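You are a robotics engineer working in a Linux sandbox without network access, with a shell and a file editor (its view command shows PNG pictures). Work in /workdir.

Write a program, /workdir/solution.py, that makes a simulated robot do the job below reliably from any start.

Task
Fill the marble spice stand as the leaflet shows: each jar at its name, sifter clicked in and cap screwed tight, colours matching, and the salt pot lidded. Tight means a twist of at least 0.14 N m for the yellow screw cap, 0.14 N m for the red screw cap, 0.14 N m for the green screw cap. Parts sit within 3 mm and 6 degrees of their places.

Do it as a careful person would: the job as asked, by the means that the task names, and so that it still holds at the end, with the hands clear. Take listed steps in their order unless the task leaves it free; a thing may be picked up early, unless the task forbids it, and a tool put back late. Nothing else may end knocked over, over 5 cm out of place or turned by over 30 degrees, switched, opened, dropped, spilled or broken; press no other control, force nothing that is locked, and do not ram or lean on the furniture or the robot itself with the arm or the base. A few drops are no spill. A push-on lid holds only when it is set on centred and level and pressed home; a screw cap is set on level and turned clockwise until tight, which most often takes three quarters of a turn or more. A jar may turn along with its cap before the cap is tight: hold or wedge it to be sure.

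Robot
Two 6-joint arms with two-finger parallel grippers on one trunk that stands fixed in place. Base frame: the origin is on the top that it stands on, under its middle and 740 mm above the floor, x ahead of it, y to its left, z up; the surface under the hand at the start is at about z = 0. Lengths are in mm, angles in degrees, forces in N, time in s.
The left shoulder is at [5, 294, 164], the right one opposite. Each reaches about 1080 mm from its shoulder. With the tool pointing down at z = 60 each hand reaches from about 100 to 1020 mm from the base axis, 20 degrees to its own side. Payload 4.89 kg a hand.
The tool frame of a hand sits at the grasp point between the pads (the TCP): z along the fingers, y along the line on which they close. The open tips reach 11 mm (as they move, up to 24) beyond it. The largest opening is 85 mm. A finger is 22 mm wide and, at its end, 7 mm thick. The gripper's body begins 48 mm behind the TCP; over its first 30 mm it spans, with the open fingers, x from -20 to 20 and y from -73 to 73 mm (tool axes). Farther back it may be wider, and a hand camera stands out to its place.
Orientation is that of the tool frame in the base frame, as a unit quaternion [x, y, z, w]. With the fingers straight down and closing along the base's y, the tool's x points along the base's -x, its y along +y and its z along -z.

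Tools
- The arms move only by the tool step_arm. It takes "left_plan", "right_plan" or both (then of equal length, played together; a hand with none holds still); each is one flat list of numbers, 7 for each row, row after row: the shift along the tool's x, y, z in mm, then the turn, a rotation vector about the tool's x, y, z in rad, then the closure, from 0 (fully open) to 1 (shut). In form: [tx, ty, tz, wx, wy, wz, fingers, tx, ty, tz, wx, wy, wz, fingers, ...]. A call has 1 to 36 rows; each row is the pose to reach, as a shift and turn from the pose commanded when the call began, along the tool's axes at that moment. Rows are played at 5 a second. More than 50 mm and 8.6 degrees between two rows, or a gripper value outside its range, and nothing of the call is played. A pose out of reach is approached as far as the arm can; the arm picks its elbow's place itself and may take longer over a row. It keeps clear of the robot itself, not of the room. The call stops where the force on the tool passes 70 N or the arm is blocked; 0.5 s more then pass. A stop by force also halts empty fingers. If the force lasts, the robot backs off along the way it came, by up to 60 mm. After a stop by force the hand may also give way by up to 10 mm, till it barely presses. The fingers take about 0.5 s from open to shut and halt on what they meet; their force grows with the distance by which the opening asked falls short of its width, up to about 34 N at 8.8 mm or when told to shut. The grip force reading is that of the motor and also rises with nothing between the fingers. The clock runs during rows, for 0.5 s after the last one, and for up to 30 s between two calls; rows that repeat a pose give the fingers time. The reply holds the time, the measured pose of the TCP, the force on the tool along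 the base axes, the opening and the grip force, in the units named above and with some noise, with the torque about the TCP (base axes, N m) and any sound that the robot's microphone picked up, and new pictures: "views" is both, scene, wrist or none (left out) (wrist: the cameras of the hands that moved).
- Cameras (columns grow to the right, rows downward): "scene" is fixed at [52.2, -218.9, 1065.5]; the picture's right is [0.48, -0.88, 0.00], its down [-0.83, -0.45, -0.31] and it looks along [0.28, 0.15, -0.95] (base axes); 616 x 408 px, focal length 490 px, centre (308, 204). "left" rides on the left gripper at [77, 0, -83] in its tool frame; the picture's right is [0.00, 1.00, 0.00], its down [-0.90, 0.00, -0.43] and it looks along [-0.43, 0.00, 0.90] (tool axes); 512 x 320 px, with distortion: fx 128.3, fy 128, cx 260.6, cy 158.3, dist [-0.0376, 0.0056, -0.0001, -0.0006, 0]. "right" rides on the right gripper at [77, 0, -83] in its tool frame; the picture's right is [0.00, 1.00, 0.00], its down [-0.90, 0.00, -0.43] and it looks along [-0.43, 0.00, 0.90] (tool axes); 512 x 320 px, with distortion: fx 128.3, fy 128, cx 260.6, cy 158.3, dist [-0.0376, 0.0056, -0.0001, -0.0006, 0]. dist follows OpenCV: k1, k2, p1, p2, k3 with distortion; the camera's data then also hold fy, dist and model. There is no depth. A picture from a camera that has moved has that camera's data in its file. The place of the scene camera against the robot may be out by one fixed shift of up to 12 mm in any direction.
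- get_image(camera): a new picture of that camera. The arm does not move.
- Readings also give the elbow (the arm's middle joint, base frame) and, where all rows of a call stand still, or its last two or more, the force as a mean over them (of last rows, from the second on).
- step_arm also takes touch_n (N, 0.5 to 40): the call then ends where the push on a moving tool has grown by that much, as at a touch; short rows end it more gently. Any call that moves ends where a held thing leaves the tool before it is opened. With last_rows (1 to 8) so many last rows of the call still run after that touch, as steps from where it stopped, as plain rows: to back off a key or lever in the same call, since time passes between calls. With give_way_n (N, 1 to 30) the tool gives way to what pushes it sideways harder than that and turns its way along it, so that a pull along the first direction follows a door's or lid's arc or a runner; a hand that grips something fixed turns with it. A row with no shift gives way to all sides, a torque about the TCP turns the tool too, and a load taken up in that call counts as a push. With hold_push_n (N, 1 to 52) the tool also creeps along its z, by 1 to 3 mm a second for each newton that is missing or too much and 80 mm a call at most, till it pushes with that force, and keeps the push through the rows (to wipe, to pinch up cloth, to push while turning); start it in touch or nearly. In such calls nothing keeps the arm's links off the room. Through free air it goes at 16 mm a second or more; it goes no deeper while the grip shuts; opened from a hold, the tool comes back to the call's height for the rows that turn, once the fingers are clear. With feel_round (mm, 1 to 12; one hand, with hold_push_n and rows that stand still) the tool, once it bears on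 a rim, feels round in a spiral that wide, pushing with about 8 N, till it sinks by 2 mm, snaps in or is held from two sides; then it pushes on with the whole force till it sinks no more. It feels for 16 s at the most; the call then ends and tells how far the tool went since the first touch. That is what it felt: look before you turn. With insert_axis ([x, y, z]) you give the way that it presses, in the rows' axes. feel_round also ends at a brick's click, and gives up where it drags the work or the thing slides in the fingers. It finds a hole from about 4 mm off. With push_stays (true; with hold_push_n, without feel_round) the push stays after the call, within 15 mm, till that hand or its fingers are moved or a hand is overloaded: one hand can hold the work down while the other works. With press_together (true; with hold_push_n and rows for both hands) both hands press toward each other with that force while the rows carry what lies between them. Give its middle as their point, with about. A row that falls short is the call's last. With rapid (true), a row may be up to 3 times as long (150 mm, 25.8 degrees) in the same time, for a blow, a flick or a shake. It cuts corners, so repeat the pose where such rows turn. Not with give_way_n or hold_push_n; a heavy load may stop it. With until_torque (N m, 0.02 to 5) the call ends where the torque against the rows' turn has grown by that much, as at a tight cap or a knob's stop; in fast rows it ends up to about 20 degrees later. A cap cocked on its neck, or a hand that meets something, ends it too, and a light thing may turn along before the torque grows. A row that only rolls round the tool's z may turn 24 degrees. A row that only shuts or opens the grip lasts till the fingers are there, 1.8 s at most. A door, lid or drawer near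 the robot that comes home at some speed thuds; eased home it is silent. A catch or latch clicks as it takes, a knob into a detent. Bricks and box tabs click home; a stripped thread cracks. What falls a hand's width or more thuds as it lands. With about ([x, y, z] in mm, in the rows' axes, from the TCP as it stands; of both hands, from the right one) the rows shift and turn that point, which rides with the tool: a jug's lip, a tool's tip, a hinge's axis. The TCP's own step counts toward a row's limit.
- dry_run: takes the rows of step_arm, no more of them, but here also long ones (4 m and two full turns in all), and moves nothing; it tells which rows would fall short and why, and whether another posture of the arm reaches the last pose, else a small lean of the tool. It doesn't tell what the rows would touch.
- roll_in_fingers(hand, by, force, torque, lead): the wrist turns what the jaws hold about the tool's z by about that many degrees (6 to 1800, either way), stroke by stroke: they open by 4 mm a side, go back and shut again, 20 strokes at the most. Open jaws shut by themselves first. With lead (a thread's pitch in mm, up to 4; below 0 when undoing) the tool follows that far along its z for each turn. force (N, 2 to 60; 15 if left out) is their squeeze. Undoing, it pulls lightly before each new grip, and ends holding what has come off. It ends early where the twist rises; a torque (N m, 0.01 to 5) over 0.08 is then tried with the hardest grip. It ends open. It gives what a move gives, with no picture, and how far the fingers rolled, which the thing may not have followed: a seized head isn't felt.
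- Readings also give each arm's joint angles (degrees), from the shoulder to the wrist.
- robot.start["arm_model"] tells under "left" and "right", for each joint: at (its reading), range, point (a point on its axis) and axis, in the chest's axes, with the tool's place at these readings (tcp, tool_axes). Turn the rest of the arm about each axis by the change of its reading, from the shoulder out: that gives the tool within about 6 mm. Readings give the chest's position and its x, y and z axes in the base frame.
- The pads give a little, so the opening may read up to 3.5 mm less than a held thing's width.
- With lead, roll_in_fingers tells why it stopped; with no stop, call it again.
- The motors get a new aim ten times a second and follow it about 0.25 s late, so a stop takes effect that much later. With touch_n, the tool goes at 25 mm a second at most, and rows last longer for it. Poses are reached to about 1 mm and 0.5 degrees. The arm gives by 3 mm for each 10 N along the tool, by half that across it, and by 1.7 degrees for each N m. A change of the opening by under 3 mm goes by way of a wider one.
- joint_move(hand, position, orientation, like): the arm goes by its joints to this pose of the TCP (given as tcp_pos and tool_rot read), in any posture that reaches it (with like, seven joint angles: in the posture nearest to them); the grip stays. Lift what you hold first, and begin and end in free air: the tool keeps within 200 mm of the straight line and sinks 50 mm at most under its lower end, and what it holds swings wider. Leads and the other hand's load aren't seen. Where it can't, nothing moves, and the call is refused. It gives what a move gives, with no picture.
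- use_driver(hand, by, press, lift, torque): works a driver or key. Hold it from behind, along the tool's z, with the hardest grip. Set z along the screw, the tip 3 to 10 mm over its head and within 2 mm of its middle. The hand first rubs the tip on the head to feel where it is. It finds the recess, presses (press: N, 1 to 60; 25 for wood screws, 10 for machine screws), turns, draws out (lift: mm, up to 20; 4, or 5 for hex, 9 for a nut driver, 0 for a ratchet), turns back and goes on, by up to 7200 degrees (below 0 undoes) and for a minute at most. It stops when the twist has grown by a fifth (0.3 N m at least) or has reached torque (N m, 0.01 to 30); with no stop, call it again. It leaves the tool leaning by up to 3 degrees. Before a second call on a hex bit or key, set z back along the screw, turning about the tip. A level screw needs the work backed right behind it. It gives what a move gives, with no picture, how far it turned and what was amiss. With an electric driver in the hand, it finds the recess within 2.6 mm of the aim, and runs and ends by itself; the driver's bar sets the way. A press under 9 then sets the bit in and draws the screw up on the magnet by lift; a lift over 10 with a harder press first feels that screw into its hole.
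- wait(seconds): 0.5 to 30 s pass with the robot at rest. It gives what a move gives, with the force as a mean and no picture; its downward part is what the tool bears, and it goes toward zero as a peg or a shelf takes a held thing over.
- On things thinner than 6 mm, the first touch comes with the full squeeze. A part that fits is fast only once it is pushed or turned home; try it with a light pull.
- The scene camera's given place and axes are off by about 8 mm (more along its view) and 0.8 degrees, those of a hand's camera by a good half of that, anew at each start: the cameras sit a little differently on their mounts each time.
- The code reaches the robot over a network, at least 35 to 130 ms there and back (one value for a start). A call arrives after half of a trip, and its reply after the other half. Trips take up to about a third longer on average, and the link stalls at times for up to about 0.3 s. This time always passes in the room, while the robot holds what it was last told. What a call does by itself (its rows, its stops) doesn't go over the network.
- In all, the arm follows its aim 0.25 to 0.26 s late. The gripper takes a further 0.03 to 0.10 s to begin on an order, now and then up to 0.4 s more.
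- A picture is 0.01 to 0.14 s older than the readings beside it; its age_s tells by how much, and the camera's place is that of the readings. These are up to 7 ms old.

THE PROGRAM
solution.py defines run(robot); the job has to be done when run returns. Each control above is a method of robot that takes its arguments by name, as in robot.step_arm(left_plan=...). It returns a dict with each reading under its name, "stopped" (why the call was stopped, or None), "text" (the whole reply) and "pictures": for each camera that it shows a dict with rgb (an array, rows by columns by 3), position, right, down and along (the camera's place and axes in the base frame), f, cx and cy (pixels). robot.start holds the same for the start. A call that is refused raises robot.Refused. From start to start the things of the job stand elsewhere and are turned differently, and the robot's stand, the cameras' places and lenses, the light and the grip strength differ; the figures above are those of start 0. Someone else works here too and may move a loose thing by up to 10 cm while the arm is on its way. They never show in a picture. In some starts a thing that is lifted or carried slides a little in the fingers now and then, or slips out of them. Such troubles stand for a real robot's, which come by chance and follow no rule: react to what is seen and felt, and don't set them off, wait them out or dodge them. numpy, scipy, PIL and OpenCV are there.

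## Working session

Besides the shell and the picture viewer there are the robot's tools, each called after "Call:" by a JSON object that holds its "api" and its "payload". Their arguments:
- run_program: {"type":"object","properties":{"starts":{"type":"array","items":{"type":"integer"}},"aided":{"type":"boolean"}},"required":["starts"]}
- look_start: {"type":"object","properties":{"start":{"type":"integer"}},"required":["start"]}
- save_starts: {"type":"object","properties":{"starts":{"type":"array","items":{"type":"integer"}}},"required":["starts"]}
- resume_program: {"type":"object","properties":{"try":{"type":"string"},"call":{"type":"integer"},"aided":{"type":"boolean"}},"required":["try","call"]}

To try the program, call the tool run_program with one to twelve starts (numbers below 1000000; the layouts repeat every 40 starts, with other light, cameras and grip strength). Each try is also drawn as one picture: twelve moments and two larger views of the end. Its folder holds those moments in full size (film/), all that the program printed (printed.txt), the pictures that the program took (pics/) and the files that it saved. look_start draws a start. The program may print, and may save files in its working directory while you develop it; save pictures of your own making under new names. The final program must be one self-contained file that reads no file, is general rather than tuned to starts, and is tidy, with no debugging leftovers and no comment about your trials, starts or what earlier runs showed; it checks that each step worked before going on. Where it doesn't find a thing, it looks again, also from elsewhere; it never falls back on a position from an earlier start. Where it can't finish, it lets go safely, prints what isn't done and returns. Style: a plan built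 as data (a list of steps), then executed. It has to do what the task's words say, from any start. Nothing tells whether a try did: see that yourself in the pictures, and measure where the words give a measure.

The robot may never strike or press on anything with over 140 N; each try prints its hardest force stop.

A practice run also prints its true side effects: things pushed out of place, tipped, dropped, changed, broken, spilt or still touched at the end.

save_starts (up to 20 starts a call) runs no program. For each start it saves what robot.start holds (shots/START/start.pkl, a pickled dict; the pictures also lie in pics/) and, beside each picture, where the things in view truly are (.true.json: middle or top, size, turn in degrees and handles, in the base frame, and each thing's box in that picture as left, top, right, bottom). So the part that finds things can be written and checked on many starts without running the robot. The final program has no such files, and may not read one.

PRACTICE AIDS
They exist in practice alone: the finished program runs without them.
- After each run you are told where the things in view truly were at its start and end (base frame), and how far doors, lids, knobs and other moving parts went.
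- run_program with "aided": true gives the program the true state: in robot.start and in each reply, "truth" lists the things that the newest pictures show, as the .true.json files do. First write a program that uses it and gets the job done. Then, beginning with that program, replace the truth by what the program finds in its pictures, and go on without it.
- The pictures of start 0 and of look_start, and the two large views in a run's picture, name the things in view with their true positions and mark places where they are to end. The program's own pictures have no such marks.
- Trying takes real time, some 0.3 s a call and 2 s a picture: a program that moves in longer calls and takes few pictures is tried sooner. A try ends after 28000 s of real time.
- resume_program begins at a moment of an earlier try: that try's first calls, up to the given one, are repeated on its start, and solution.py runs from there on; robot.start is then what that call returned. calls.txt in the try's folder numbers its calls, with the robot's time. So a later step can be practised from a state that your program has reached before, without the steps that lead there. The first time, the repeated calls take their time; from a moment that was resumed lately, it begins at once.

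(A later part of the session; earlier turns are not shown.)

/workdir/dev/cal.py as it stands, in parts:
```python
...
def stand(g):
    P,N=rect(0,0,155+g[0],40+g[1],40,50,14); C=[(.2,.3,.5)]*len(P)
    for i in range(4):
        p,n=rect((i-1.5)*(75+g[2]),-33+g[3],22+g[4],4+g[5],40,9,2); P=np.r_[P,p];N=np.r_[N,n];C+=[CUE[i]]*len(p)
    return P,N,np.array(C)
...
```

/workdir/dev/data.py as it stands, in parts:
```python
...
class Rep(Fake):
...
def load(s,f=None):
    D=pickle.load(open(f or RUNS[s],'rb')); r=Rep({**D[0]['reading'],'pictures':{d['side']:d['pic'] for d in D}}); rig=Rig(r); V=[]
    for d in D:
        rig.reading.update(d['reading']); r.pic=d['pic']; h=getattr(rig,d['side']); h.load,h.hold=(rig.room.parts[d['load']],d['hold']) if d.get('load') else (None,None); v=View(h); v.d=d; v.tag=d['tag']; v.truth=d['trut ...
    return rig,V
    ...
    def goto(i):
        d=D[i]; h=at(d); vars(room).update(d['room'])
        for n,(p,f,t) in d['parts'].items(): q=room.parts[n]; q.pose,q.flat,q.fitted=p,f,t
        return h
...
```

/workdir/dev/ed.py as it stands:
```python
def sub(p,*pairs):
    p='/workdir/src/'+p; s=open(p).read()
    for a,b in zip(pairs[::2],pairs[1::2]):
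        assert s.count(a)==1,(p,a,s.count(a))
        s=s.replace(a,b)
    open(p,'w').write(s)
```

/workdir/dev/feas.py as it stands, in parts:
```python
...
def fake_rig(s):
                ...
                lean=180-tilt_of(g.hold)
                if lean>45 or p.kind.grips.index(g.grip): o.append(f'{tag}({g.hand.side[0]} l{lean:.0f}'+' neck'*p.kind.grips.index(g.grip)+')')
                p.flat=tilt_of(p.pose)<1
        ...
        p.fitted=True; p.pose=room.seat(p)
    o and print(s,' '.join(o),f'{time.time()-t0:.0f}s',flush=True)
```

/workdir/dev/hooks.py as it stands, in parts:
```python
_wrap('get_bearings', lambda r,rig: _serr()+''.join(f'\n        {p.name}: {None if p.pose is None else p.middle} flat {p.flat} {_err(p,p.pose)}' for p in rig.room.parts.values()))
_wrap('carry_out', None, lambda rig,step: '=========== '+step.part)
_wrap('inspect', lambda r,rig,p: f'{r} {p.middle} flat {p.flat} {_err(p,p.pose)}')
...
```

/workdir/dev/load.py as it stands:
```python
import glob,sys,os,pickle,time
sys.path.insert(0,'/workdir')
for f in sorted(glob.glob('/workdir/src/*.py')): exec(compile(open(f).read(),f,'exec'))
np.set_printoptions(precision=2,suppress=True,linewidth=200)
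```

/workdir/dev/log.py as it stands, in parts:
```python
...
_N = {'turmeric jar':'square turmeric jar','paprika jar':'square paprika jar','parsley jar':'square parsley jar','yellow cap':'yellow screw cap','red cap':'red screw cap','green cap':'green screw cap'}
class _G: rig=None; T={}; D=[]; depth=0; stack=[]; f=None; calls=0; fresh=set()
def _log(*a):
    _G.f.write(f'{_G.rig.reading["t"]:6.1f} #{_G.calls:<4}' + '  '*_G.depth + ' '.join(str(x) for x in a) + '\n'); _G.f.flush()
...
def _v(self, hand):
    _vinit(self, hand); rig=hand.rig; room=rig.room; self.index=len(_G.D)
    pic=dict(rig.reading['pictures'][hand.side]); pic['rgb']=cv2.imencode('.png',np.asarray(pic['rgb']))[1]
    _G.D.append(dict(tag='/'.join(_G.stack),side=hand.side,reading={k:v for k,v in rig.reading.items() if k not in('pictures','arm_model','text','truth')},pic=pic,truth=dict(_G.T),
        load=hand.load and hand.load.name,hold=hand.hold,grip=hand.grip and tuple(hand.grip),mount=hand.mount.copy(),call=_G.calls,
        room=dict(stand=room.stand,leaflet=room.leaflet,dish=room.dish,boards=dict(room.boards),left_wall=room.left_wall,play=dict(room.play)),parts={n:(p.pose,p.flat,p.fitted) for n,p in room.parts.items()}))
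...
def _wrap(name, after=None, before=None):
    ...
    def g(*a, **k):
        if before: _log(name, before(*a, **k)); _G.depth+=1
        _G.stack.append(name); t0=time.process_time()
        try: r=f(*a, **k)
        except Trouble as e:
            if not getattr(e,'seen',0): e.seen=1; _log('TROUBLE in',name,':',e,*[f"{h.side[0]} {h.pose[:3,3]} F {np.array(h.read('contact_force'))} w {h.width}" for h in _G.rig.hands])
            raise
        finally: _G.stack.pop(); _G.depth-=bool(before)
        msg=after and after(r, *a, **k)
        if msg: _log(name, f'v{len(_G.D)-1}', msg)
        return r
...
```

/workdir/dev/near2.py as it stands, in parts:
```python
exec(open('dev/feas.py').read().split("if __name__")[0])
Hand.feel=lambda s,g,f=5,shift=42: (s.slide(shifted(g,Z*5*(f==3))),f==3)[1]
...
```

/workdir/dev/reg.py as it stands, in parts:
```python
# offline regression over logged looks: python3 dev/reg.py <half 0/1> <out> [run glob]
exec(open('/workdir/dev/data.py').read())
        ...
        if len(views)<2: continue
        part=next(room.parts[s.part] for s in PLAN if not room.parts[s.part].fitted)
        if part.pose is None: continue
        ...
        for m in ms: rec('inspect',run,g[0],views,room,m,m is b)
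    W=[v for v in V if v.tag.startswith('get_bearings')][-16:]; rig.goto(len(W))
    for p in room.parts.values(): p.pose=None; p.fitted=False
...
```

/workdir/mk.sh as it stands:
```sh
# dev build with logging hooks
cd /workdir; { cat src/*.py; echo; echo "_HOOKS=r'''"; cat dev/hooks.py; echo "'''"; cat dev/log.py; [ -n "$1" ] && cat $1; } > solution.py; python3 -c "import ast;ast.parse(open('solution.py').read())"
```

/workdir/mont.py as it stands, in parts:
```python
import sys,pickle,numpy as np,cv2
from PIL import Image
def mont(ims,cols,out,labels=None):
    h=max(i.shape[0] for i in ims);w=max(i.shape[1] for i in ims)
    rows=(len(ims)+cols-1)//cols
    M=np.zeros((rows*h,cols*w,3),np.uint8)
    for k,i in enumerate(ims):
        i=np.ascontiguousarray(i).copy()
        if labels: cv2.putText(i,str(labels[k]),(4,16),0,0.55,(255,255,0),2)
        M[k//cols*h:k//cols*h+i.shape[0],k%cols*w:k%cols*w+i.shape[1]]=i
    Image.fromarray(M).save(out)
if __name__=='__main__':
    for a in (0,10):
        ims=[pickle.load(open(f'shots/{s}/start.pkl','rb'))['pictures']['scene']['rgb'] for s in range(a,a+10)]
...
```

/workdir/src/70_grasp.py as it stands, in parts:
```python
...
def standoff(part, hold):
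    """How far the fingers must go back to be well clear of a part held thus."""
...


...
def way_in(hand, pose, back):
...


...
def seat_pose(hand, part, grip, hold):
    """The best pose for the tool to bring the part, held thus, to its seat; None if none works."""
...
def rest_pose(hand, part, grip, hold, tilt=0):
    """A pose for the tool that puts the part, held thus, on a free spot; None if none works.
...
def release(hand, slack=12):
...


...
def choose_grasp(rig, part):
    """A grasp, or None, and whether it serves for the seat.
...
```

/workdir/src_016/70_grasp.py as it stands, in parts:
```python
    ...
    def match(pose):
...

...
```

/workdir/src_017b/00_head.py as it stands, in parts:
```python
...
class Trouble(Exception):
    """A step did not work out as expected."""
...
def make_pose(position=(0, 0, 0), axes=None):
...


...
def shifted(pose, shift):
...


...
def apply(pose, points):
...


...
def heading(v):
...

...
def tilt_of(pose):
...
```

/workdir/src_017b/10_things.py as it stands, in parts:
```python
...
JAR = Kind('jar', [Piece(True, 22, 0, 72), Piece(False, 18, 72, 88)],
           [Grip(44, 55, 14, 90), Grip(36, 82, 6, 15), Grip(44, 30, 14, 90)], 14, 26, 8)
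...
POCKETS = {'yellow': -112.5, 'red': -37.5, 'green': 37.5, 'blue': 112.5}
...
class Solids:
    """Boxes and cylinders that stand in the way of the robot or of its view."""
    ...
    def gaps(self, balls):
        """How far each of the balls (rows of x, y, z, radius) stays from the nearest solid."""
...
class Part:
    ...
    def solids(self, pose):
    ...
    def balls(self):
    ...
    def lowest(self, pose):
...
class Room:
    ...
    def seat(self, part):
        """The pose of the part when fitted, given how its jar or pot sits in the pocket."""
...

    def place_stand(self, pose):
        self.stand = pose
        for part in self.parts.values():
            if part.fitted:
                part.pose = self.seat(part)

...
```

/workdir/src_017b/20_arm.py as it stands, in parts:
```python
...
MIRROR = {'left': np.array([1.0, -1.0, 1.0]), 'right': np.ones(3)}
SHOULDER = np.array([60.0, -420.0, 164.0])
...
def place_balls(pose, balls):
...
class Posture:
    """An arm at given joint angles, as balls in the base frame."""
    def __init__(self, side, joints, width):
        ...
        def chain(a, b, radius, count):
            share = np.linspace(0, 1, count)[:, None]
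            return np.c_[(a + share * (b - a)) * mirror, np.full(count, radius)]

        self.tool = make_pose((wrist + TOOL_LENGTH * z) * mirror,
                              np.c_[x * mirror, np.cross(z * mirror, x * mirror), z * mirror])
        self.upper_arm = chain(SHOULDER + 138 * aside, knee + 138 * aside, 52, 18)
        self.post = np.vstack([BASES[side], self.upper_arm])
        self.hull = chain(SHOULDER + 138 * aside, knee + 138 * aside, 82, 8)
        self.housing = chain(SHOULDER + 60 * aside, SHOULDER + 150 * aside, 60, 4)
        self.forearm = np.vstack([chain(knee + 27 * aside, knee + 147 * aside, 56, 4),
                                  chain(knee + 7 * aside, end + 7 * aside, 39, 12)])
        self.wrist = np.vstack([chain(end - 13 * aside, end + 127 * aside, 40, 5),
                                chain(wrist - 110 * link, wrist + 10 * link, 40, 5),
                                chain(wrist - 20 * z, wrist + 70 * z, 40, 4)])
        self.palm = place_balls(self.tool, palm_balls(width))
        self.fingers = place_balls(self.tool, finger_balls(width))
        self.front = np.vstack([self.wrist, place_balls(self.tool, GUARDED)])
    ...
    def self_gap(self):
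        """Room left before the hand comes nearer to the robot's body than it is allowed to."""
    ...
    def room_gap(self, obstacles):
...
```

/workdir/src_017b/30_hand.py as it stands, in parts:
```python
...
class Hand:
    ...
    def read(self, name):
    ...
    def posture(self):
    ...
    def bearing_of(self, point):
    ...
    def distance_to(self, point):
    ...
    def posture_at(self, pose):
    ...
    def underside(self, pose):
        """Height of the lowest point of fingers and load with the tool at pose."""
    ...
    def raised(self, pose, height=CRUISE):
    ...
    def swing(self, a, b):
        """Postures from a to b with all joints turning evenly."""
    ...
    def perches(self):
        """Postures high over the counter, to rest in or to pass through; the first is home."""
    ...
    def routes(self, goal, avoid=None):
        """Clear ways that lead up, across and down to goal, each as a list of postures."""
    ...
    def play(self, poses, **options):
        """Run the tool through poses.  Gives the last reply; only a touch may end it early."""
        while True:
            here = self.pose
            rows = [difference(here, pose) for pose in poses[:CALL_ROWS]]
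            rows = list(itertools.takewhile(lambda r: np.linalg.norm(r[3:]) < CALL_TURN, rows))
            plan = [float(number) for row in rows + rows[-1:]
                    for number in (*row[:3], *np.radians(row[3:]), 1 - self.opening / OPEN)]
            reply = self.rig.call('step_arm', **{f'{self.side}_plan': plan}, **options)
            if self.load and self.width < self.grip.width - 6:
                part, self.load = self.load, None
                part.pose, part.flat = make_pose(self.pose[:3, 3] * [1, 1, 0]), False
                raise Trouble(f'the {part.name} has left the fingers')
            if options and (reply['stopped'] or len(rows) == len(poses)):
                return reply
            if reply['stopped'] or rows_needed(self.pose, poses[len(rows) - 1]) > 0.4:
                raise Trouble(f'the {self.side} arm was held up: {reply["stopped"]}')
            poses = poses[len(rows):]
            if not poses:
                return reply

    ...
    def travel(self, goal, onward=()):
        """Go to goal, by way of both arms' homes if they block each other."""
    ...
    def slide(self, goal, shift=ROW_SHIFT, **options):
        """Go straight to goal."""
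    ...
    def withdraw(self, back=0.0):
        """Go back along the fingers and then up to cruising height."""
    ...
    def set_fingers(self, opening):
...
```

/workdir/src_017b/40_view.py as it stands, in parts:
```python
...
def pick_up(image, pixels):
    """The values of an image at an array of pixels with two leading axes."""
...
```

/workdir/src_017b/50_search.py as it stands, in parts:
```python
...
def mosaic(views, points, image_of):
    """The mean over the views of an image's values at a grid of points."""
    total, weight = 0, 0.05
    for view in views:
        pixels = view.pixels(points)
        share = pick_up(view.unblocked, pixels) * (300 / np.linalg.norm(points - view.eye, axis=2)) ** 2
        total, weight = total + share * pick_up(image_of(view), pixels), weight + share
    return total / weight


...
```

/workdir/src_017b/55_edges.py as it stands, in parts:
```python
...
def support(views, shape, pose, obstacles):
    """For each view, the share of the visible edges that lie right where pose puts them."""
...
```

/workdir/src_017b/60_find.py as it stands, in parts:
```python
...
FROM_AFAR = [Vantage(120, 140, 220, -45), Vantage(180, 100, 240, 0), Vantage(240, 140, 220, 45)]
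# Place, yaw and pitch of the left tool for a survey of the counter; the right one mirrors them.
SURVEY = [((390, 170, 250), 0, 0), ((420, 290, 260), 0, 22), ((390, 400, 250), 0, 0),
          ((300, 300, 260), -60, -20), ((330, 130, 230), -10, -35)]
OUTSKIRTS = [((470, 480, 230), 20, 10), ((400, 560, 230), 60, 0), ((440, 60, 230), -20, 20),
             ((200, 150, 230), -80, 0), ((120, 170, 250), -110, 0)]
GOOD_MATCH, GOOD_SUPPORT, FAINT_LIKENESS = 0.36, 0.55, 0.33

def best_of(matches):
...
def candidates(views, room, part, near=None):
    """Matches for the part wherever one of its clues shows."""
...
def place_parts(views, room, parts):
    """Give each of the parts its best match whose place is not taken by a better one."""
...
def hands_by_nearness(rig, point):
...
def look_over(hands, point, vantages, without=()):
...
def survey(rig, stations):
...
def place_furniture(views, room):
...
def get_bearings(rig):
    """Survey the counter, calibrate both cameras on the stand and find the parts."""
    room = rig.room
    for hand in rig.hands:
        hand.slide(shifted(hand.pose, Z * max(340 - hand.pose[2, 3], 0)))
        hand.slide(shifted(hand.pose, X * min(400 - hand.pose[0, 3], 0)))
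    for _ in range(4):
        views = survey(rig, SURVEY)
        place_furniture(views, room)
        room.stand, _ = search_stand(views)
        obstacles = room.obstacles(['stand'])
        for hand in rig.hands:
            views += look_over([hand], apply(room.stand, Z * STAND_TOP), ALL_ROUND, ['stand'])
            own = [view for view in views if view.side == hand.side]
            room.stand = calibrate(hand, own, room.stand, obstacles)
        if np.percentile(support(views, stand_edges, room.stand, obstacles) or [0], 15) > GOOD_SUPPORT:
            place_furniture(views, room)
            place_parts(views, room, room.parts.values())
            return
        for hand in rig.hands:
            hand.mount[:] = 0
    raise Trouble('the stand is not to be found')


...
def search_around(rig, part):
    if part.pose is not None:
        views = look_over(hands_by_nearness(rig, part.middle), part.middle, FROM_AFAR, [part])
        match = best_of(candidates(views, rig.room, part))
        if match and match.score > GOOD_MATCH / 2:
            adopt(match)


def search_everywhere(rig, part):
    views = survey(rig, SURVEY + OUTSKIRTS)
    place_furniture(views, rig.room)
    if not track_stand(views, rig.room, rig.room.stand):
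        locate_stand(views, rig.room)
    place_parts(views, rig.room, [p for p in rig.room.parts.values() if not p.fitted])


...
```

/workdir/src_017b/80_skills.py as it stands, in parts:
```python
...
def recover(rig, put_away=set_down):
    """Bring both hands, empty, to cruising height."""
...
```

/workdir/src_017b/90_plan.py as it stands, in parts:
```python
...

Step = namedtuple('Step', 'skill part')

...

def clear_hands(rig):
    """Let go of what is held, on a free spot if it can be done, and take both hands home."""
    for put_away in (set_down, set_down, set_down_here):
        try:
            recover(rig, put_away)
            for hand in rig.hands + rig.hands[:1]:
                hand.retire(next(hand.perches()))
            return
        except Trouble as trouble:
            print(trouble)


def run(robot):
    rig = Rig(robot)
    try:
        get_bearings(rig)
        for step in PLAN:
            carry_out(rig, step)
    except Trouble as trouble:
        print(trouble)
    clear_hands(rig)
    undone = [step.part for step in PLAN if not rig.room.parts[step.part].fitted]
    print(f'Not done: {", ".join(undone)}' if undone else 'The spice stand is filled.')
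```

View /workdir/v/a.png

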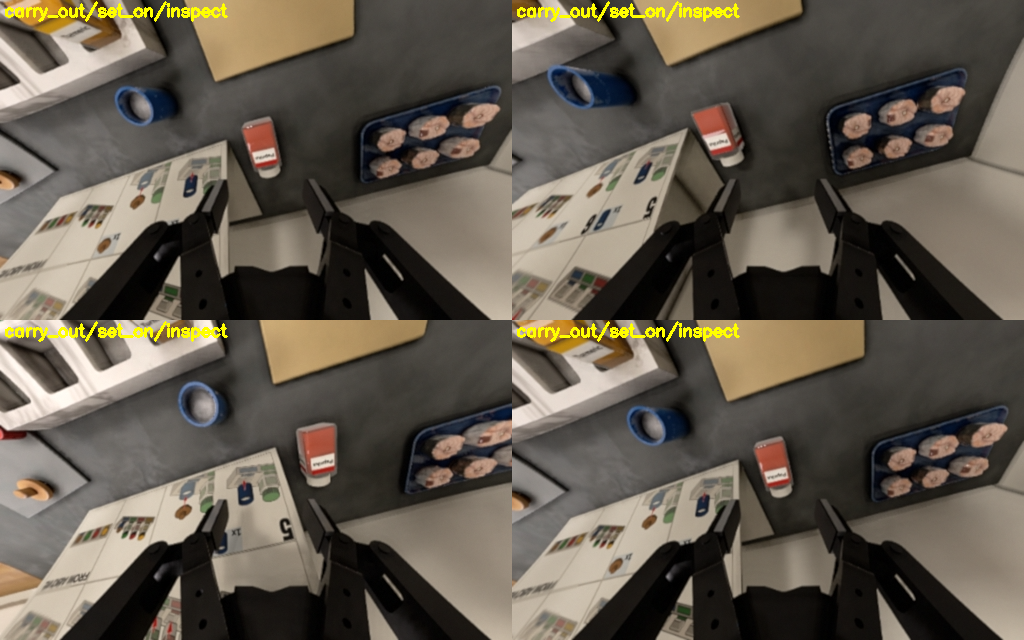

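```bash
cd /workdir && cat > /tmp/t.py <<'E'
import glob,re
for f in sorted(glob.glob('runs/01[5-7]_*/log.txt')):
    L=open(f).read().split('\n'); cur=None; t0=None; o=[]; g0=None
    for l in L:
        m=re.match(r'\s*([\d.]+) #(\d+)\s+(.*)',l)
        if not m: continue
        t=float(m[1]); s=m[3]
        if '=====' in s: cur=s.split('= ')[-1]
        if s.startswith('take') and 'done' in s: t0=t; g0=None
        if s.startswith('check_hold'):
            e=re.search(r'err \[(.*?)\]',s); g=float(s.split('gripz')[1])
            ez=[float(x) for x in e[1].split()] if e else [0,0,0]
            nominal={'jar':63,'pot':53,'cap':26,'ter':27,'lid':40.5}[cur[-3:]]
            if (g0 is not None and abs(g-g0)>2) or abs(ez[2])>2.5: o.append(f'{cur} +{t-t0:.0f}s gripz {g0}->{g} ez {ez[2]}')
            g0=g
        if 'left the fingers' in s: o.append(f'{cur} OUT +{t-t0:.1f}s '+s.split('fingers')[1][:34])
    print(f[5:16],o)
E
python3 /tmp/t.py; grep -h -B3 -A14 "left the fingers" runs/016_*/log.txt | cut -c1-200 | head -60
```

```text
 745.7 #342     track_part v77 salt pot agreed 0.90 moved [ 0.3 -0.2  0. ] err [ 0.4 -0.3 -0.5] tilt 0.0/0
 751.8 #346   take v77 done w 43.9
 754.5 #347   > l  | stopped in row 6 (left hand): the held thing left the tool; the commanded pose is now the measured one [411.2 297.1 175. ] F [-0.7  0.7 -0.5] w 0.0 {'stopped in row 6 (left hand)'
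 754.5 #347   TROUBLE in set_on : the salt pot has left the fingers
 760.5 #353   inspect v80 True [414.8 321.6  35.5] flat True err [ 0.8  0.6 -0.5] tilt 0.0/0
 760.5 #353   take left grip 44 open 68 lean 0 tooltilt 0 yaw 51
 770.9 #357     track_part v81 salt pot agreed 0.87 moved [-0.5  0.1 -0. ] err [ 0.3  0.7 -0.5] tilt 0.0/0
 777.2 #361   take v81 done w 43.7
 784.1 #364   track_stand v82 True stand err [-0.3  0.2] 0.5
 784.1 #364   check_hold v82 None err [ 0.3 -0.5 -0.6] tilt 0.2/0
 795.6 #369   > l touch_n=7 | touch [344.7 -38.4  67.4] F [-0.7  0.9  0.4] w 43.7 {'stopped in row 13 (left hand)': "the force on the tool changed by as much as was asked; the commanded pose now lies 
 797.0 #370   release v82 [344.7 -38.4  67.3]
 799.8 #373   track_stand v83 True stand err [-0.   0.3] 0.4
 799.8 #373   track_part v83 salt pot agreed 0.68 moved [0.5 0.4 0. ] err [-0.1  0.2 -0.5] tilt 0.0/0
 799.8 #373 carry_out =========== salt pot lid
 807.8 #380   inspect v86 True [ 556.8 -241.    14. ] flat True err [-0.2  0.   0. ] tilt 0.0/0
 807.8 #380   take right grip 18 open 42 lean 0 tooltilt 0 yaw 15
 815.9 #384     track_part v87 salt pot lid agreed 0.91 moved [-0.1  0.2  0. ] err [-0.3  0.3  0. ] tilt 0.0/0Traceback (most recent call last):
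  File "/tmp/t.py", line 11, in <module>
    e=re.search(r'err \[(.*?)\]',s); g=float(s.split('gripz')[1])
                                             ~~~~~~~~~~~~~~~~^^^
IndexError: list index out of range
```

```bash
cd /workdir && sed -i "s/g=float(s.split('gripz')\[1\])/g=float((s+' gripz 0').split('gripz')[1])/" /tmp/t.py && python3 /tmp/t.py
```

```text
015_start0/ []
015_start1/ []Traceback (most recent call last):
  File "/tmp/t.py", line 14, in <module>
    if (g0 is not None and abs(g-g0)>2) or abs(ez[2])>2.5: o.append(f'{cur} +{t-t0:.0f}s gripz {g0}->{g} ez {ez[2]}')
                                                                              ~^~~
TypeError: unsupported operand type(s) for -: 'float' and 'NoneType'
```

```bash
cd /workdir && sed -i "s/cur=None; t0=None/cur=None; t0=0/; s/and 'done' in s:/and ('done' in s or 'None' in s):/" /tmp/t.py && python3 /tmp/t.py
```

```text
015_start0/ []
015_start1/ []
015_start4/ ['paprika jar +187s gripz 0.0->0.0 ez 16.2', 'salt pot OUT +741.5s ']
016_start1/ []
016_start10 ['salt pot OUT +2.7s ', 'salt pot lid +7s gripz None->0.0 ez 2.8']
016_start11 []
016_start12 []
016_start14 ['yellow sifter +2s gripz None->0.0 ez -3.0', 'yellow cap +6s gripz None->0.0 ez -2.8', 'red cap +4s gripz None->0.0 ez -3.0']
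016_start2/ []
016_start3/ []
016_start5/ ['salt pot lid +6s gripz None->0.0 ez -4.1']
016_start6/ []
016_start7/ ['paprika jar +6s gripz None->0.0 ez 10.6']
016_start8/ ['yellow cap +6s gripz None->0.0 ez -2.9', 'red cap +4s gripz None->0.0 ez -2.8']
016_start9/ ['turmeric jar +4s gripz None->0.0 ez -5.7', 'turmeric jar +19s gripz 0.0->0.0 ez -6.4', 'turmeric jar +32s gripz 0.0->0.0 ez -6.3', 'turmeric jar +46s gripz 0.0->0.0 ez -5.8']
017_start1/ ['paprika jar +10s gripz 64.0->68.0 ez -0.4']
017_start11 []
017_start13 []
017_start15 ['yellow cap +2s gripz None->27.7 ez -2.6', 'yellow cap +7s gripz 24.9->24.9 ez -2.7', 'red cap +2s gripz None->26.6 ez -2.8', 'red cap +6s gripz 26.6->26.6 ez -2.6']
017_start16 ['turmeric jar +7s gripz 63.3->69.3 ez -0.4']
017_start21 ['salt pot lid +2s gripz None->40.4 ez -2.8']
017_start22 ['paprika jar +5s gripz 63.0->63.0 ez 3.2', 'parsley jar +2s gripz None->70.2 ez 4.6', 'red sifter OUT +4.9s  l [119.3 167.2 251.9] F [ 0.4  0.']
017_start26 []
017_start3/ []
017_start35 []
017_start37 []
017_start38 []
```

```bash
cd /workdir && python3 - <<'E'
exec(open('dev/ed.py').read())
sub('10_things.py',
'''    def place_stand(self, pose):''','''    def landing(self, part, pose):
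        """Where the part would come to rest if it fell straight down from pose."""
        obstacles = self.obstacles([part])
        while part.lowest(pose) > 4 and obstacles.gaps(place_balls(pose, part.balls())).min() > 0:
            pose = shifted(pose, -2 * Z)
        return pose

    def place_stand(self, pose):''')
sub('30_hand.py',
'''                part.pose, part.flat = make_pose(self.pose[:3, 3] * [1, 1, 0]), False
''','''                part.pose, part.flat = self.room.landing(part, self.pose @ self.hold), False
''')
sub('60_find.py',
'''# Place, yaw and pitch of the left tool for a survey of the counter; the right one mirrors them.
SURVEY = [((390, 170, 250), 0, 0), ((420, 290, 260), 0, 22), ((390, 400, 250), 0, 0),
          ((300, 300, 260), -60, -20), ((330, 130, 230), -10, -35)]
''','''# Place, yaw and pitch of the left tool for a survey of the counter; the right one mirrors them.
# Toward the sides an arm's shoulder sweeps low over the counter, so the middle is seen first.
MIDDLE = [((420, 150, 260), 0, 22), ((390, 170, 250), 0, 0), ((330, 130, 230), -10, -35),
          ((300, 200, 250), -60, -30)]
SIDES = [((420, 290, 260), 0, 22), ((390, 400, 250), 0, 0), ((300, 300, 260), -60, -20)]
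''',
'''        views = survey(rig, SURVEY)
''','''        views = survey(rig, MIDDLE)
''',
'''        if np.percentile(support(views, stand_edges, room.stand, obstacles) or [0], 15) > GOOD_SUPPORT:
            place_furniture(views, room)
            place_parts(views, room, room.parts.values())
            return
''','''        agreed = support(views, stand_edges, room.stand, obstacles) or [0]
        if np.percentile(agreed, 15) > GOOD_SUPPORT:
            place_parts(views, room, [part for part in room.parts.values() if part.kind is JAR])
            views += survey(rig, SIDES)
            place_furniture(views, room)
            place_parts(views, room, room.parts.values())
            return
''',
'''    views = survey(rig, SURVEY + OUTSKIRTS)''','''    views = survey(rig, MIDDLE + SIDES + OUTSKIRTS)''',
'''        views = look_over(hands_by_nearness(rig, part.middle), part.middle, FROM_AFAR, [part])
        match = best_of(candidates(views, rig.room, part))
''','''        views = look_over(hands_by_nearness(rig, part.middle), part.middle, FROM_AFAR,
                          ['stand', *rig.room.parts.values()])
        match = best_of(candidates(views, rig.room, part))
''')
sub('50_search.py',
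'''    total, weight = 0, 0.05
''','''    total, weight = np.zeros(points.shape[:2]), 0.05
''',
'''        share = pick_up(view.unblocked, pixels) * (300 / np.linalg.norm(points - view.eye, axis=2)) ** 2
''','''        nearness = (300 / np.linalg.norm(points - view.eye, axis=2)) ** 2
        share = pick_up(view.unblocked, pixels) * nearness
''')
s=open('src/90_plan.py').read()
a=s.index("Step = namedtuple"); b=s.index("def clear_hands")
s=s[:a]+'''# A step is a panel of the leaflet; the parts of one panel may be fitted in any order.
Step = namedtuple('Step', 'skill parts')

ROUNDS, ATTEMPTS = 2, 3
PLAN = [
    Step(stand_in_pocket, ['turmeric jar', 'paprika jar', 'parsley jar']),
    Step(click_in, ['yellow sifter', 'red sifter', 'green sifter']),
    Step(screw_tight, ['yellow cap', 'red cap', 'green cap']),
    Step(stand_in_pocket, ['salt pot']),
    Step(press_home, ['salt pot lid']),
]


def attempt(rig, skill, part):
    try:
        recover(rig)
        skill(rig, part)
        part.fitted, part.pose = True, rig.room.seat(part)
    except Trouble as trouble:
        part.fitted = False
        print(f'{part.name}: {trouble}')


def carry_out(rig, step):
    """Fit the step's parts, beginning with those that are most in the way of an arm."""
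    def elbow_room(part):
        return 0 if part.pose is None else min(hand.distance_to(part.middle) for hand in rig.hands)

    parts = sorted((rig.room.parts[name] for name in step.parts), key=elbow_room)
    for part in parts * ROUNDS:
        for _ in range(ATTEMPTS):
            if not part.fitted:
                attempt(rig, step.skill, part)
    if not all(part.fitted for part in parts):
        raise Trouble('the later steps cannot be taken')


'''+s[b:]
s=s.replace("undone = [step.part for step in PLAN if not rig.room.parts[step.part].fitted]","undone = [part.name for part in rig.room.parts.values() if not part.fitted]")
open('src/90_plan.py','w').write(s)
s=open('dev/hooks.py').read()
s=s.replace("_wrap('carry_out', None, lambda rig,step: '=========== '+step.part)","_wrap('attempt', None, lambda rig,skill,p: '=========== '+p.name)\n_wrap('survey')")
open('dev/hooks.py','w').write(s)
s=open('dev/feas.py').read()
s=s.replace("""    for step in PLAN:
        p=room.parts[step.part]; tag""","""    for p in (p for step in PLAN for p in sorted((room.parts[n] for n in step.parts),key=lambda p:0 if p.pose is None else min(h.distance_to(p.middle) for h in rig.hands))):
        tag""")
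s=s.replace("""+' neck'*p.kind.grips.index(g.grip)+')')""","""+['',' neck',' low'][p.kind.grips.index(g.grip)]+')')""")
open('dev/feas.py','w').write(s)
s=open('dev/reg.py').read()
s=s.replace("part=next(room.parts[s.part] for s in PLAN if not room.parts[s.part].fitted)","part=room.parts[V[g[0]].d['part']] if V[g[0]].d.get('part') else next(p for p in room.parts.values() if not p.fitted)")
s=s.replace("W=[v for v in V if v.tag.startswith('get_bearings')][-16:]; rig.goto(len(W))","W=[v for v in V if v.tag.startswith('get_bearings')]; rig.goto(len(W)); W=W[-20:] if 'survey' in W[0].tag else W[-16:]")
open('dev/reg.py','w').write(s)
s=open('dev/log.py').read()
s=s.replace("_G.D.append(dict(tag=","_G.D.append(dict(part=_G.part,tag=").replace("class _G: rig=None;","class _G: part=None; rig=None;")
s=s.replace("        if before: _log(name","        if name=='attempt': _G.part=a[2].name\n        if before: _log(name")
open('dev/log.py','w').write(s)
E
sh dev/forty.sh dev/feas.py
```

```text
Still running in the background as job /tmp/bash_jobs.1000/eb97eb84301e (pid 6259).
```

```bash
cat /tmp/o1 /tmp/o2; ps aux | grep feas | head
```

```text
2 parj(l l30 neck) 17s
6 turj(l l105 neck) turj(r l50) 20s
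7 parj there is no clear way for the left hand papj there is no clear way for the left hand 91s
12 parj(l l40 neck) 19s
14 papj(l l75) papj(l l50) 15s
21 parj(l l120 neck) parj(l l70) 17s
26 papj(l l75) papj(l l50) 16s
35 turj(l l105) turj(r l60) 16s
37 papj(l l70) 20s
38 papj(l l75) 21s
39 parj(r l90) parj(l l60) 23s
agent     6262  0.0  0.1   5260  4140 ?        S    00:35   0:00 sh dev/forty.sh dev/feas.py
agent     6415  0.0  0.0   4320  2660 ?        S    00:52   0:00 grep feas
```

```bash
cd /workdir && pkill -f dev/feas.py; cat > /tmp/t.py <<'E'
exec(open('dev/feas.py').read().split("if __name__")[0])
for s in range(40):
    rig=fake_rig(s); room=rig.room
    for p in room.parts.values():
        if p.kind is JAR and p.pose is not None:
            h=hands_by_nearness(rig,p.middle)[0]; d=h.distance_to(p.middle)
            if d<230:
                m=MIRROR[h.side]; b=h.bearing_of(p.middle)*m[1]; ob=Solids(p.solids(p.pose)); o=[]
                for pan in range(-100,60,10):
                    P=Posture(h.side,np.array([pan,0,110,110,90,0.]),85); o.append(ob.gaps(P.hull).min())
                print(s,p.name,p.middle,f'd {d:.0f} b {b:.0f} tilt {tilt_of(p.pose):.0f}', 'blocked pans',[pan for pan,g in zip(range(-100,60,10),o) if g<10], f'min {min(o):.0f}', 'start pan', pickle.load(open(f'shots/{s}/start.pkl','rb'))[h.side+'_joint angles'][0])
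E
python3 /tmp/t.py
```

```text
1 parsley jar [189. 351.  44.] d 146 b 28 tilt 0 blocked pans [-90, -80, -70, -60, -50, -40] min -6 start pan 0.1
2 turmeric jar [220. 358.  52.] d 172 b 21 tilt 0 blocked pans [-90, -80, -70, -60, -50] min -12 start pan -10.5
2 parsley jar [231. 425.  52.] d 171 b -2 tilt 0 blocked pans [-100, -90, -80, -70] min -12 start pan -10.5
3 parsley jar [244. 295.  52.] d 222 b 34 tilt 0 blocked pans [] min 14 start pan 18.4
5 parsley jar [227. 318.  52.] d 196 b 31 tilt 0 blocked pans [-70, -60, -50, -40] min -3 start pan 26.9
6 turmeric jar [142.62 240.53  22.94] d 198 b 65 tilt 91 blocked pans [] min 40 start pan -0.3
6 parsley jar [223. 303.  52.] d 201 b 36 tilt 0 blocked pans [-70, -60, -50, -40] min 0 start pan -0.3
8 turmeric jar [227. 264.  52.] d 229 b 43 tilt 0 blocked pans [] min 18 start pan 0.5
10 parsley jar [247. 413.  52.] d 187 b 2 tilt 0 blocked pans [-100, -90, -80, -70] min -7 start pan 2.0
11 turmeric jar [242. 295.  52.] d 221 b 34 tilt 0 blocked pans [] min 13 start pan -7.4
12 turmeric jar [186. 241.  44.] d 219 b 55 tilt 0 blocked pans [] min 18 start pan 6.0
12 parsley jar [202. 427.  44.] d 142 b -3 tilt 0 blocked pans [-100, -90, -80, -70] min -6 start pan 6.0
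13 parsley jar [217. 437.  44.] d 158 b -6 tilt 0 blocked pans [-100, -90, -80, -70] min -6 start pan 11.8
14 parsley jar [258. 330.  52.] d 217 b 24 tilt 0 blocked pans [] min 10 start pan 9.7
15 parsley jar [162. 353.  52.] d 122 b 33 tilt 0 blocked pans [-90, -80, -70, -60, -50, -40, -30] min -14 start pan 9.1
18 parsley jar [172. 303.  44.] d 162 b 46 tilt 0 blocked pans [-60, -50, -40, -30, -20] min -6 start pan 18.4
19 parsley jar [ 63. 221.  44.] d 199 b 89 tilt 0 blocked pans [-10, 0, 10] min 5 start pan 18.6
20 parsley jar [238. 381.  52.] d 182 b 12 tilt 0 blocked pans [-100, -90, -80, -70, -60] min -9 start pan 5.2
21 parsley jar [153.88 254.1   22.57] d 191 b 60 tilt 91 blocked pans [] min 40 start pan 35.2
22 parsley jar [255. 341.  52.] d 210 b 22 tilt 0 blocked pans [-70, -60] min 5 start pan 10.9
23 parsley jar [181. 367.  44.] d 132 b 24 tilt 0 blocked pans [-90, -80, -70, -60, -50, -40] min -6 start pan 20.4
24 turmeric jar [233. 334.  52.] d 193 b 26 tilt 0 blocked pans [-80, -70, -60, -50] min -4 start pan -27.3
24 parsley jar [224. 416.  52.] d 164 b 1 tilt 0 blocked pans [-100, -90, -80, -70, -60] min -13 start pan -27.3
25 turmeric jar [209. 254.  52.] d 223 b 48 tilt 0 blocked pans [] min 14 start pan 4.8
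25 parsley jar [244. 401.  52.] d 185 b 6 tilt 0 blocked pans [-100, -90, -80, -70] min -8 start pan 4.8
26 parsley jar [156. 323.  44.] d 136 b 45 tilt 0 blocked pans [-70, -60, -50, -40, -30, -20] min -6 start pan 23.4
29 parsley jar [222. 352.  52.] d 176 b 23 tilt 0 blocked pans [-90, -80, -70, -60, -50] min -11 start pan 17.1
30 parsley jar [191. 423.  44.] d 131 b -1 tilt 0 blocked pans [-100, -90, -80, -70] min -6 start pan 8.4
31 parsley jar [233. 344.  52.] d 189 b 24 tilt 0 blocked pans [-80, -70, -60, -50] min -6 start pan 0.2
32 parsley jar [187. 230.  44.] d 229 b 56 tilt 0 blocked pans [] min 24 start pan 22.3
33 parsley jar [132. 275.  44.] d 162 b 64 tilt 0 blocked pans [-50, -40, -30, -20, -10] min -6 start pan 23.7
34 turmeric jar [243. 332.  52.] d 203 b 26 tilt 0 blocked pans [-80, -70, -60, -50] min 1 start pan -10.8
34 parsley jar [270. 429.  52.] d 210 b -2 tilt 0 blocked pans [-100, -90] min 5 start pan -10.8
35 turmeric jar [160.17 216.65  22.27] d 227 b 64 tilt 90 blocked pans [] min 53 start pan 24.0
35 parsley jar [202. 361.  44.] d 154 b 23 tilt 0 blocked pans [-90, -80, -70, -60, -50] min -6 start pan 24.0
39 turmeric jar [258. 314.  52.] d 225 b 28 tilt 0 blocked pans [] min 15 start pan 16.7
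39 parsley jar [189.3  326.15  29.51] d 160 b 36 tilt 90 blocked pans [] min 30 start pan 16.7
```

```bash
cd /workdir && cat > /tmp/t.py <<'E'
exec(open('dev/feas.py').read().split("if __name__")[0])
rig=fake_rig(7); room=rig.room; print(room.left_wall)
for p in room.parts.values(): print(p.name,p.pose is not None and p.middle)
p=room.parts['parsley jar']; g,d=choose_grasp(rig,p); h=g.hand; print(h.side,g.pose,d)
ob=room.obstacles()
for hh in rig.hands:
    P=hh.posture; print(P.joints,P.room_gap(ob),ob.gaps(P.hull),P.self_gap())
h.set_fingers(g.opening); top,before,pose=way_in(h,g.pose,standoff(p,g.hold)); P=h.posture_at(top); print(P.joints,P.room_gap(ob),ob.gaps(P.hull),ob.gaps(P.forearm).min(),ob.gaps(P.wrist).min(),ob.gaps(P.palm).min())
print(len(list(itertools.islice(h.routes(top),3))))
E
python3 /tmp/t.py
```

```text
735
turmeric jar [294. 339.  52.]
paprika jar [530. 394.  44.]
parsley jar [335. 465.  52.]
yellow sifter [ 192. -188.    5.]
red sifter [ 267. -274.   13.]
green sifter [268. -10.   5.]
yellow cap [ 405. -274.   18.]
red cap [343. -78.  18.]
green cap [ 363. -196.   18.]
salt pot [454. 194.  28.]
salt pot lid [ 429. -140.   22.]
left [[ -1.    -0.09   0.   335.  ]
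 [ -0.09   1.     0.   465.  ]
 [  0.     0.    -1.    70.98]
 [  0.     0.     0.     1.  ]] True
[ -2.38 -21.62 108.27  86.65  90.    -2.38] 38.334846211728376 [ 46.33 105.63 165.33 184.31 182.15 180.1  178.17 176.35] 228.70524252506982
[ -2.38 -21.62 108.27  86.65  90.    -2.38] 68.0 [125.78 180.81 186.59 184.31 182.15 180.1  178.17 176.35] 228.70524252506982
[-38.04 -31.   143.09 112.09  90.   -33.04] 31.862409420173876 [ 60.51  99.01 146.51 182.38 160.96 139.53 118.1   96.68] 118.99577566691917 174.85965439871686 65.47955712005447
3
```

```bash
cd /workdir && cat > /tmp/t.py <<'E'
exec(open('dev/feas.py').read().split("if __name__")[0])
s=int(sys.argv[1])
rig=fake_rig(s); room=rig.room
import traceback
for n in sorted(PLAN[0].parts,key=lambda n:min(h.distance_to(room.parts[n].middle) for h in rig.hands)):
    p=room.parts[n]
    for _ in range(3):
        t0=time.time(); g,direct=choose_grasp(rig,p); h=g.hand; back=standoff(p,g.hold); print(n,h.side,g.grip,180-tilt_of(g.hold),direct,h.posture_at(g.pose).joints,time.time()-t0,flush=True)
        h.set_fingers(g.opening); top,before,pose=way_in(h,g.pose,back)
        print('from',h.posture.joints,'to',h.posture_at(top).joints,flush=True)
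        h.travel(top,[before,pose]); h.slide(before); h.slide(pose); h.set_fingers(g.grip.width)
        h.load,h.grip,h.hold=p,g.grip,g.hold; h.withdraw(back)
        if direct:
            P=seat_pose(h,p,g.grip,g.hold); print('from',h.posture.joints,'to',h.posture_at(h.raised(P)).joints,flush=True); h.travel(h.raised(P)); h.slide(P); release(h); h.withdraw(); break
        P=rest_pose(g.hand,p,g.grip,g.hold); print('from',h.posture.joints,'to',h.posture_at(h.raised(P)).joints,flush=True)
        h.travel(h.raised(P),way_in(h,P,back)); h.slide(P); release(h,16); h.withdraw(back); p.flat=True
    p.fitted=True; p.pose=room.seat(p)
E
timeout 200 python3 /tmp/t.py 7 2>&1 | tail -20 & timeout 100 python3 /tmp/t.py 15 2>&1 | tail; wait
```

```text
from [ -2.84 -21.82 130.64  70.21 101.36 -13.85] to [-22.76  -2.04 115.79  76.01 104.4  -17.82]
parsley jar left Grip(width=44, height=55, depth=14, step=90) 0.0 True [-36.41 -20.07 151.27 131.2   90.   -36.41] 0.12747693061828613
from [-20.81   6.43 113.75  82.07 103.2  -16.23] to [-36.41 -30.02 142.7  112.68  90.   -36.41]
from [-36.41 -33.03 136.8  103.78  90.   -36.41] to [ 44.25   1.99 112.38 114.37  90.    25.25]
turmeric jar right Grip(width=44, height=55, depth=14, step=90) 0.0 True [ 69.8   23.21 106.34 129.55  90.   -31.2 ] 0.47419309616088867
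from [ -2.38 -21.62 108.27  86.65  90.    -2.38] to [ 69.8   17.29 101.52 118.81  90.   -31.2 ]
from [ 69.8   14.57  97.66 112.24  90.   -31.2 ] to [ 61.13  -0.19 114.6  114.41  90.    -9.87]
paprika jar left Grip(width=44, height=55, depth=14, step=90) 0.0 True [ -2.1  -12.28 145.07 132.79  90.     2.9 ] 0.09435534477233887
from [ 79.35  -5.68  55.08  49.4   90.   -20.65] to [ -2.1  -20.76 138.19 117.42  90.     2.9 ]
from [ -2.1  -24.23 132.76 108.53  90.     2.9 ] to [ 48.72  -5.7  119.78 114.08  90.    29.72]
turmeric jar left Grip(width=44, height=55, depth=14, step=90) 0.0 True [-13.67 -31.12 154.36 123.24  90.   -54.67] 0.11911964416503906
from [ -2.38 -21.62 108.27  86.65  90.    -2.38] to [-13.67 -38.89 145.79 106.9   90.   -54.67]
from [-13.67 -41.14 139.51  98.38  90.   -54.67] to [ 39.27 -48.06 141.14  93.08  90.   -76.73]
parsley jar left Grip(width=44, height=55, depth=14, step=90) 0.0 True [-38.04 -22.52 150.94 128.42  90.   -33.04] 0.12290024757385254
from [ 39.27 -46.9  147.27 100.37  90.   -76.73] to [-38.04 -31.   143.09 112.09  90.   -33.04]
Traceback (most recent call last):
  File "/tmp/t.py", line 11, in <module>
    h.travel(top,[before,pose]); h.slide(before); h.slide(pose); h.set_fingers(g.grip.width)
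    ~~~~~~~~^^^^^^^^^^^^^^^^^^^
  File "/workdir/src/30_hand.py", line 233, in travel
    raise Trouble(f'there is no clear way for the {self.side} hand')
Trouble: there is no clear way for the left hand
```

```bash
cd /workdir && cat > /tmp/t.py <<'E'
exec(open('dev/feas.py').read().split("if __name__")[0])
rig=fake_rig(7); room=rig.room; h=rig.left
p=room.parts['turmeric jar']; p.fitted=True; p.pose=room.seat(p); print(p.pose[:3,3],room.stand)
P=Posture('left',np.array([39.27,-46.9,147.27,100.37,90.,-76.73]),56); rig.robot.put('left',P.tool); rig.reading.update(rig.robot.st); h.width=56
ob=room.obstacles(); print(P.tool[:3,3],h.underside(P.tool),P.room_gap(ob),P.self_gap(),ob.gaps(P.hull),ob.gaps(P.forearm),ob.gaps(P.wrist),ob.gaps(P.palm).min())
for pe in list(h.perches())[:3]:
    W=h.swing(P,pe); print(pe.joints,np.array([[w.room_gap(ob),w.self_gap()] for w in W[:12]]).T)
E
python3 /tmp/t.py
```

```text
[110.89 205.32  14.  ] [[  0.9    0.44   0.   212.  ]
 [ -0.44   0.9    0.   156.  ]
 [  0.     0.     1.     0.  ]
 [  0.     0.     0.     1.  ]]
[110.88 205.31 141.83] 122.00368602368118 23.601333675343653 9.682800705400638 [ 87.11 144.65 203.52 255.65 227.59 199.53 171.47 143.41] [ 83.48 114.45 145.41 176.38  84.99 107.18 129.37 151.56 173.75 195.94 218.13 240.31 262.5  284.69 294.32 277.32] [283.97 271.27 261.89 255.99 236.95 233.5  224.86 219.05 216.24 216.53 219.79 214.26 201.83 171.83] 57.785624711417015
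[-20.65 -18.61 112.23  93.62  90.   -20.65] [[23.99 24.93 26.36 28.22 30.25 32.28 34.3  36.31 38.31 40.31 42.29 44.27]
 [11.83 14.02 16.24 18.49 20.76 23.07 25.4  27.76 30.14 32.55 34.98 37.43]]
[  4.35 -18.61 112.23  93.62  90.   -20.65] [[24.48 25.88 27.73 29.98 32.43 34.88 37.32 39.75 42.17 44.57 46.97 49.35]
 [12.3  14.97 17.69 20.45 23.25 26.09 28.96 31.88 34.82 37.8  40.8  43.84]]
[-45.65 -18.61 112.23  93.62  90.   -20.65] [[23.66 24.27 25.4  26.99 28.72 30.45 32.17 33.89 35.6  37.3  39.   40.7 ]
 [11.51 13.36 15.23 17.13 19.05 20.99 22.95 24.93 26.92 28.94 30.97 33.02]]
```

```bash
cd /workdir && cat > /tmp/t.py <<'E'
exec(open('dev/data.py').read())
rows=[]
for f in sorted(glob.glob('runs/01[5-7]_*/data.pkl')):
    D=pickle.load(open(f,'rb')); best={}
    for a,b in zip(D,D[1:]):
        for side in ('left','right'):
            qa,qb=[np.delete(d['reading'][side+'_joint angles'],2) for d in (a,b)]
            for n,t in b['truth'].items():
                if not ('jar' in n and 'board' not in n or 'screw cap' in n) or t['tilt']>5 or n not in a['truth']: continue
                c=np.array(t['centre']); top=c[2]+(44 if 'jar' in n else 10); R=18 if 'jar' in n else 22
                if top<80 or top>112: continue
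                moved=np.linalg.norm(c-a['truth'][n]['centre'])
                if moved>50: continue
                for s in np.linspace(0,1,20):
                    q=qa+(qb-qa)*s; pan=np.radians(q[0]); aside=np.array([-np.sin(pan),np.cos(pan),0]); hub=(SHOULDER+138*aside)*MIRROR[side]
                    d=(c-hub)[:2]; hd=max(np.linalg.norm(d)-R,0); r=np.hypot(hd,164-top); dm=d*MIRROR[side][:2]
                    rho=np.linalg.norm((c-SHOULDER*MIRROR[side])[:2])
                    k=(side,n,round(rho/3))
                    if r<95 and (k not in best or r<best[k][0]): best[k]=(r,rho,top,dm@aside[:2],dm@[np.cos(pan),np.sin(pan)],q[1],moved,b['reading']['t'])
    for k,v in best.items(): print(f[5:16],k[0],k[1],'R %.0f rho %.0f top %.0f out %.0f fwd %.0f lift %.0f moved %.1f t %.0f'%v)
E
python3 /tmp/t.py
```

```text
016_start12 left square parsley jar R 95 rho 142 top 88 out -16 fwd 73 lift -41 moved 0.0 t 226
016_start7/ left square turmeric jar R 90 rho 221 top 102 out 83 fwd 0 lift 3 moved 0.0 t 162
016_start7/ left yellow screw cap R 93 rho 220 top 110 out 71 fwd 67 lift 12 moved 0.0 t 664
017_start15 left square parsley jar R 94 rho 122 top 96 out -40 fwd 72 lift -26 moved 0.0 t 10
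017_start15 left square parsley jar R 87 rho 125 top 96 out -32 fwd 65 lift -46 moved 0.0 t 176
017_start26 left square parsley jar R 85 rho 136 top 88 out -13 fwd 55 lift -26 moved 30.5 t 11
017_start26 left square parsley jar R 84 rho 140 top 88 out -9 fwd 54 lift 10 moved 0.0 t 136
017_start26 left square parsley jar R 85 rho 139 top 88 out -11 fwd 55 lift -4 moved 9.4 t 218
```

```bash
cd /workdir && cat > /tmp/t.py <<'E'
exec(open('dev/feas.py').read().split("if __name__")[0])
o=[]
for s in range(40):
    rig=fake_rig(s); room=rig.room
    if room.stand is None: continue
    d={c:[h.distance_to(apply(room.stand,X*x)) for h in rig.hands] for c,x in POCKETS.items()}
    o.append((round(min(d['yellow']+d['green']+d['red'])),s,room.stand[:2,3],round(heading(room.stand[:3,0]))))
for x in sorted(o,key=lambda x:x[0]): print(*x,end=' | ')
E
python3 /tmp/t.py; tail -3 runs/016_start7/calls.txt
```

```text
221 7 [212. 156.] -26 | 291 21 [283. -87.] 46 | 310 28 [263. -64.] 37 | 314 11 [281.  75.] -85 | 330 34 [228.  97.] 141 | 348 35 [ 245. -111.] 171 | 351 19 [317.  62.] -87 | 353 2 [352. 121.] -94 | 371 39 [303.  33.] -93 | 374 25 [308.  28.] -90 | 385 24 [229.  55.] 175 | 386 3 [287. -32.] 10 | 387 36 [343. -67.] 3 | 388 22 [221.  55.] -176 | 390 15 [269.   7.] -19 | 392 4 [348.  19.] -77 | 397 33 [266. -52.] -166 | 398 37 [337.  25.] -92 | 403 14 [342.  14.] -87 | 404 10 [365.  72.] -101 | 408 13 [350. -24.] 92 | 413 12 [356.  20.] -90 | 413 18 [278. -70.] -30 | 413 38 [304. -20.] -94 | 414 5 [340. -78.] -90 | 421 0 [336. -64.] -90 | 421 8 [300.  -7.] 6 | 422 29 [255. -29.] 179 | 423 1 [339.  33.] 45 | 425 31 [261.  47.] 29 | 426 32 [277. -44.] 165 | 435 6 [341.  41.] 11 | 436 20 [280.  14.] 163 | 442 17 [332. -18.] -5 | 445 23 [354. -82.] 146 | 450 9 [356. -26.] -93 | 453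 26 [343. -35.] -173 | 464 30 [377.  32.] 130 | 470 27 [355.  10.] 145 | 477 16 [331.  -7.] 162 | 371 760.0 s step_arm
372 764.3 s step_arm
373 765.4 s step_arm
```

```bash
cd /workdir && python3 - <<'E'
exec(open('dev/ed.py').read())
sub('20_arm.py','''        self.hull = chain(SHOULDER + 138 * aside, knee + 138 * aside, 82, 8)
''','''        self.hull = chain(SHOULDER + 118 * aside, knee + 138 * aside, 75, 8)
''')
E
export OMP_NUM_THREADS=1; (timeout 300 python3 dev/feas.py 7 1 2 & timeout 300 python3 dev/feas.py 15 18 19 ; wait)
```

```text
2 parj(l l30 neck) 24s
```

```bash
cd /workdir && export OMP_NUM_THREADS=1; sed -i "s/    o and print(s,/    (o or time.time()-t0>30) and print(s,/" dev/feas.py; (for s in 15 16 17; do /usr/bin/env bash -c "time timeout 100 python3 dev/feas.py $s" 2>&1 | grep -v "^user\|^sys\|^$" | sed "s/^/$s: /"; done & for s in 18 19 7; do bash -c "time timeout 100 python3 dev/feas.py $s" 2>&1 | grep -v "^user\|^sys\|^$"| sed "s/^/$s: /"; done ; wait)
```

```text
18: real	0m18.196s
19: real	0m21.246s
7: real	0m13.150s
15: real	1m40.009s
16: real	0m13.488s
17: real	0m10.150s
```

```bash
cd /workdir && export OMP_NUM_THREADS=1; cat > /tmp/t.py <<'E'
import faulthandler; faulthandler.dump_traceback_later(30,exit=True)
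import sys; sys.argv=['x','15']
src=open('dev/feas.py').read().replace("g,direct=choose_grasp(rig,p); h=g.hand;","g,direct=choose_grasp(rig,p); print(p.name,g.hand.side,g.grip,180-tilt_of(g.hold),direct,g.hand.posture_at(g.pose).joints,flush=True); h=g.hand;")
exec(src)
E
python3 /tmp/t.py 2>&1 | tail -20
```

```text
parsley jar left Grip(width=44, height=55, depth=14, step=90) 39.99999999999997 False [ -5.71 -18.5  148.05  91.42 103.14 -16.15]
parsley jar left Grip(width=44, height=55, depth=14, step=90) 0.0 True [-36.41 -20.07 151.27 131.2   90.   -36.41]
turmeric jar right Grip(width=44, height=55, depth=14, step=90) 0.0 True [ 69.8   23.21 106.34 129.55  90.   -31.2 ]
paprika jar left Grip(width=44, height=55, depth=14, step=90) 0.0 True [ -2.1  -12.28 145.07 132.79  90.     2.9 ]
red sifter left Grip(width=36, height=8.5, depth=3.7, step=15) 39.99999999999997 False [ 66.25  43.68  84.14 142.06  71.06 -89.34]
red sifter right Grip(width=36, height=8.5, depth=3.7, step=15) 0.0 True [-21.31   8.7  134.6  143.3   90.   -21.31]
Timeout (0:00:30)!
Thread 0x00007fa51b4e6780 (most recent call first):
  File "/workdir/src/20_arm.py", line 96 in chain
  File "/workdir/src/20_arm.py", line 102 in __init__
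  <invalid frame>
```

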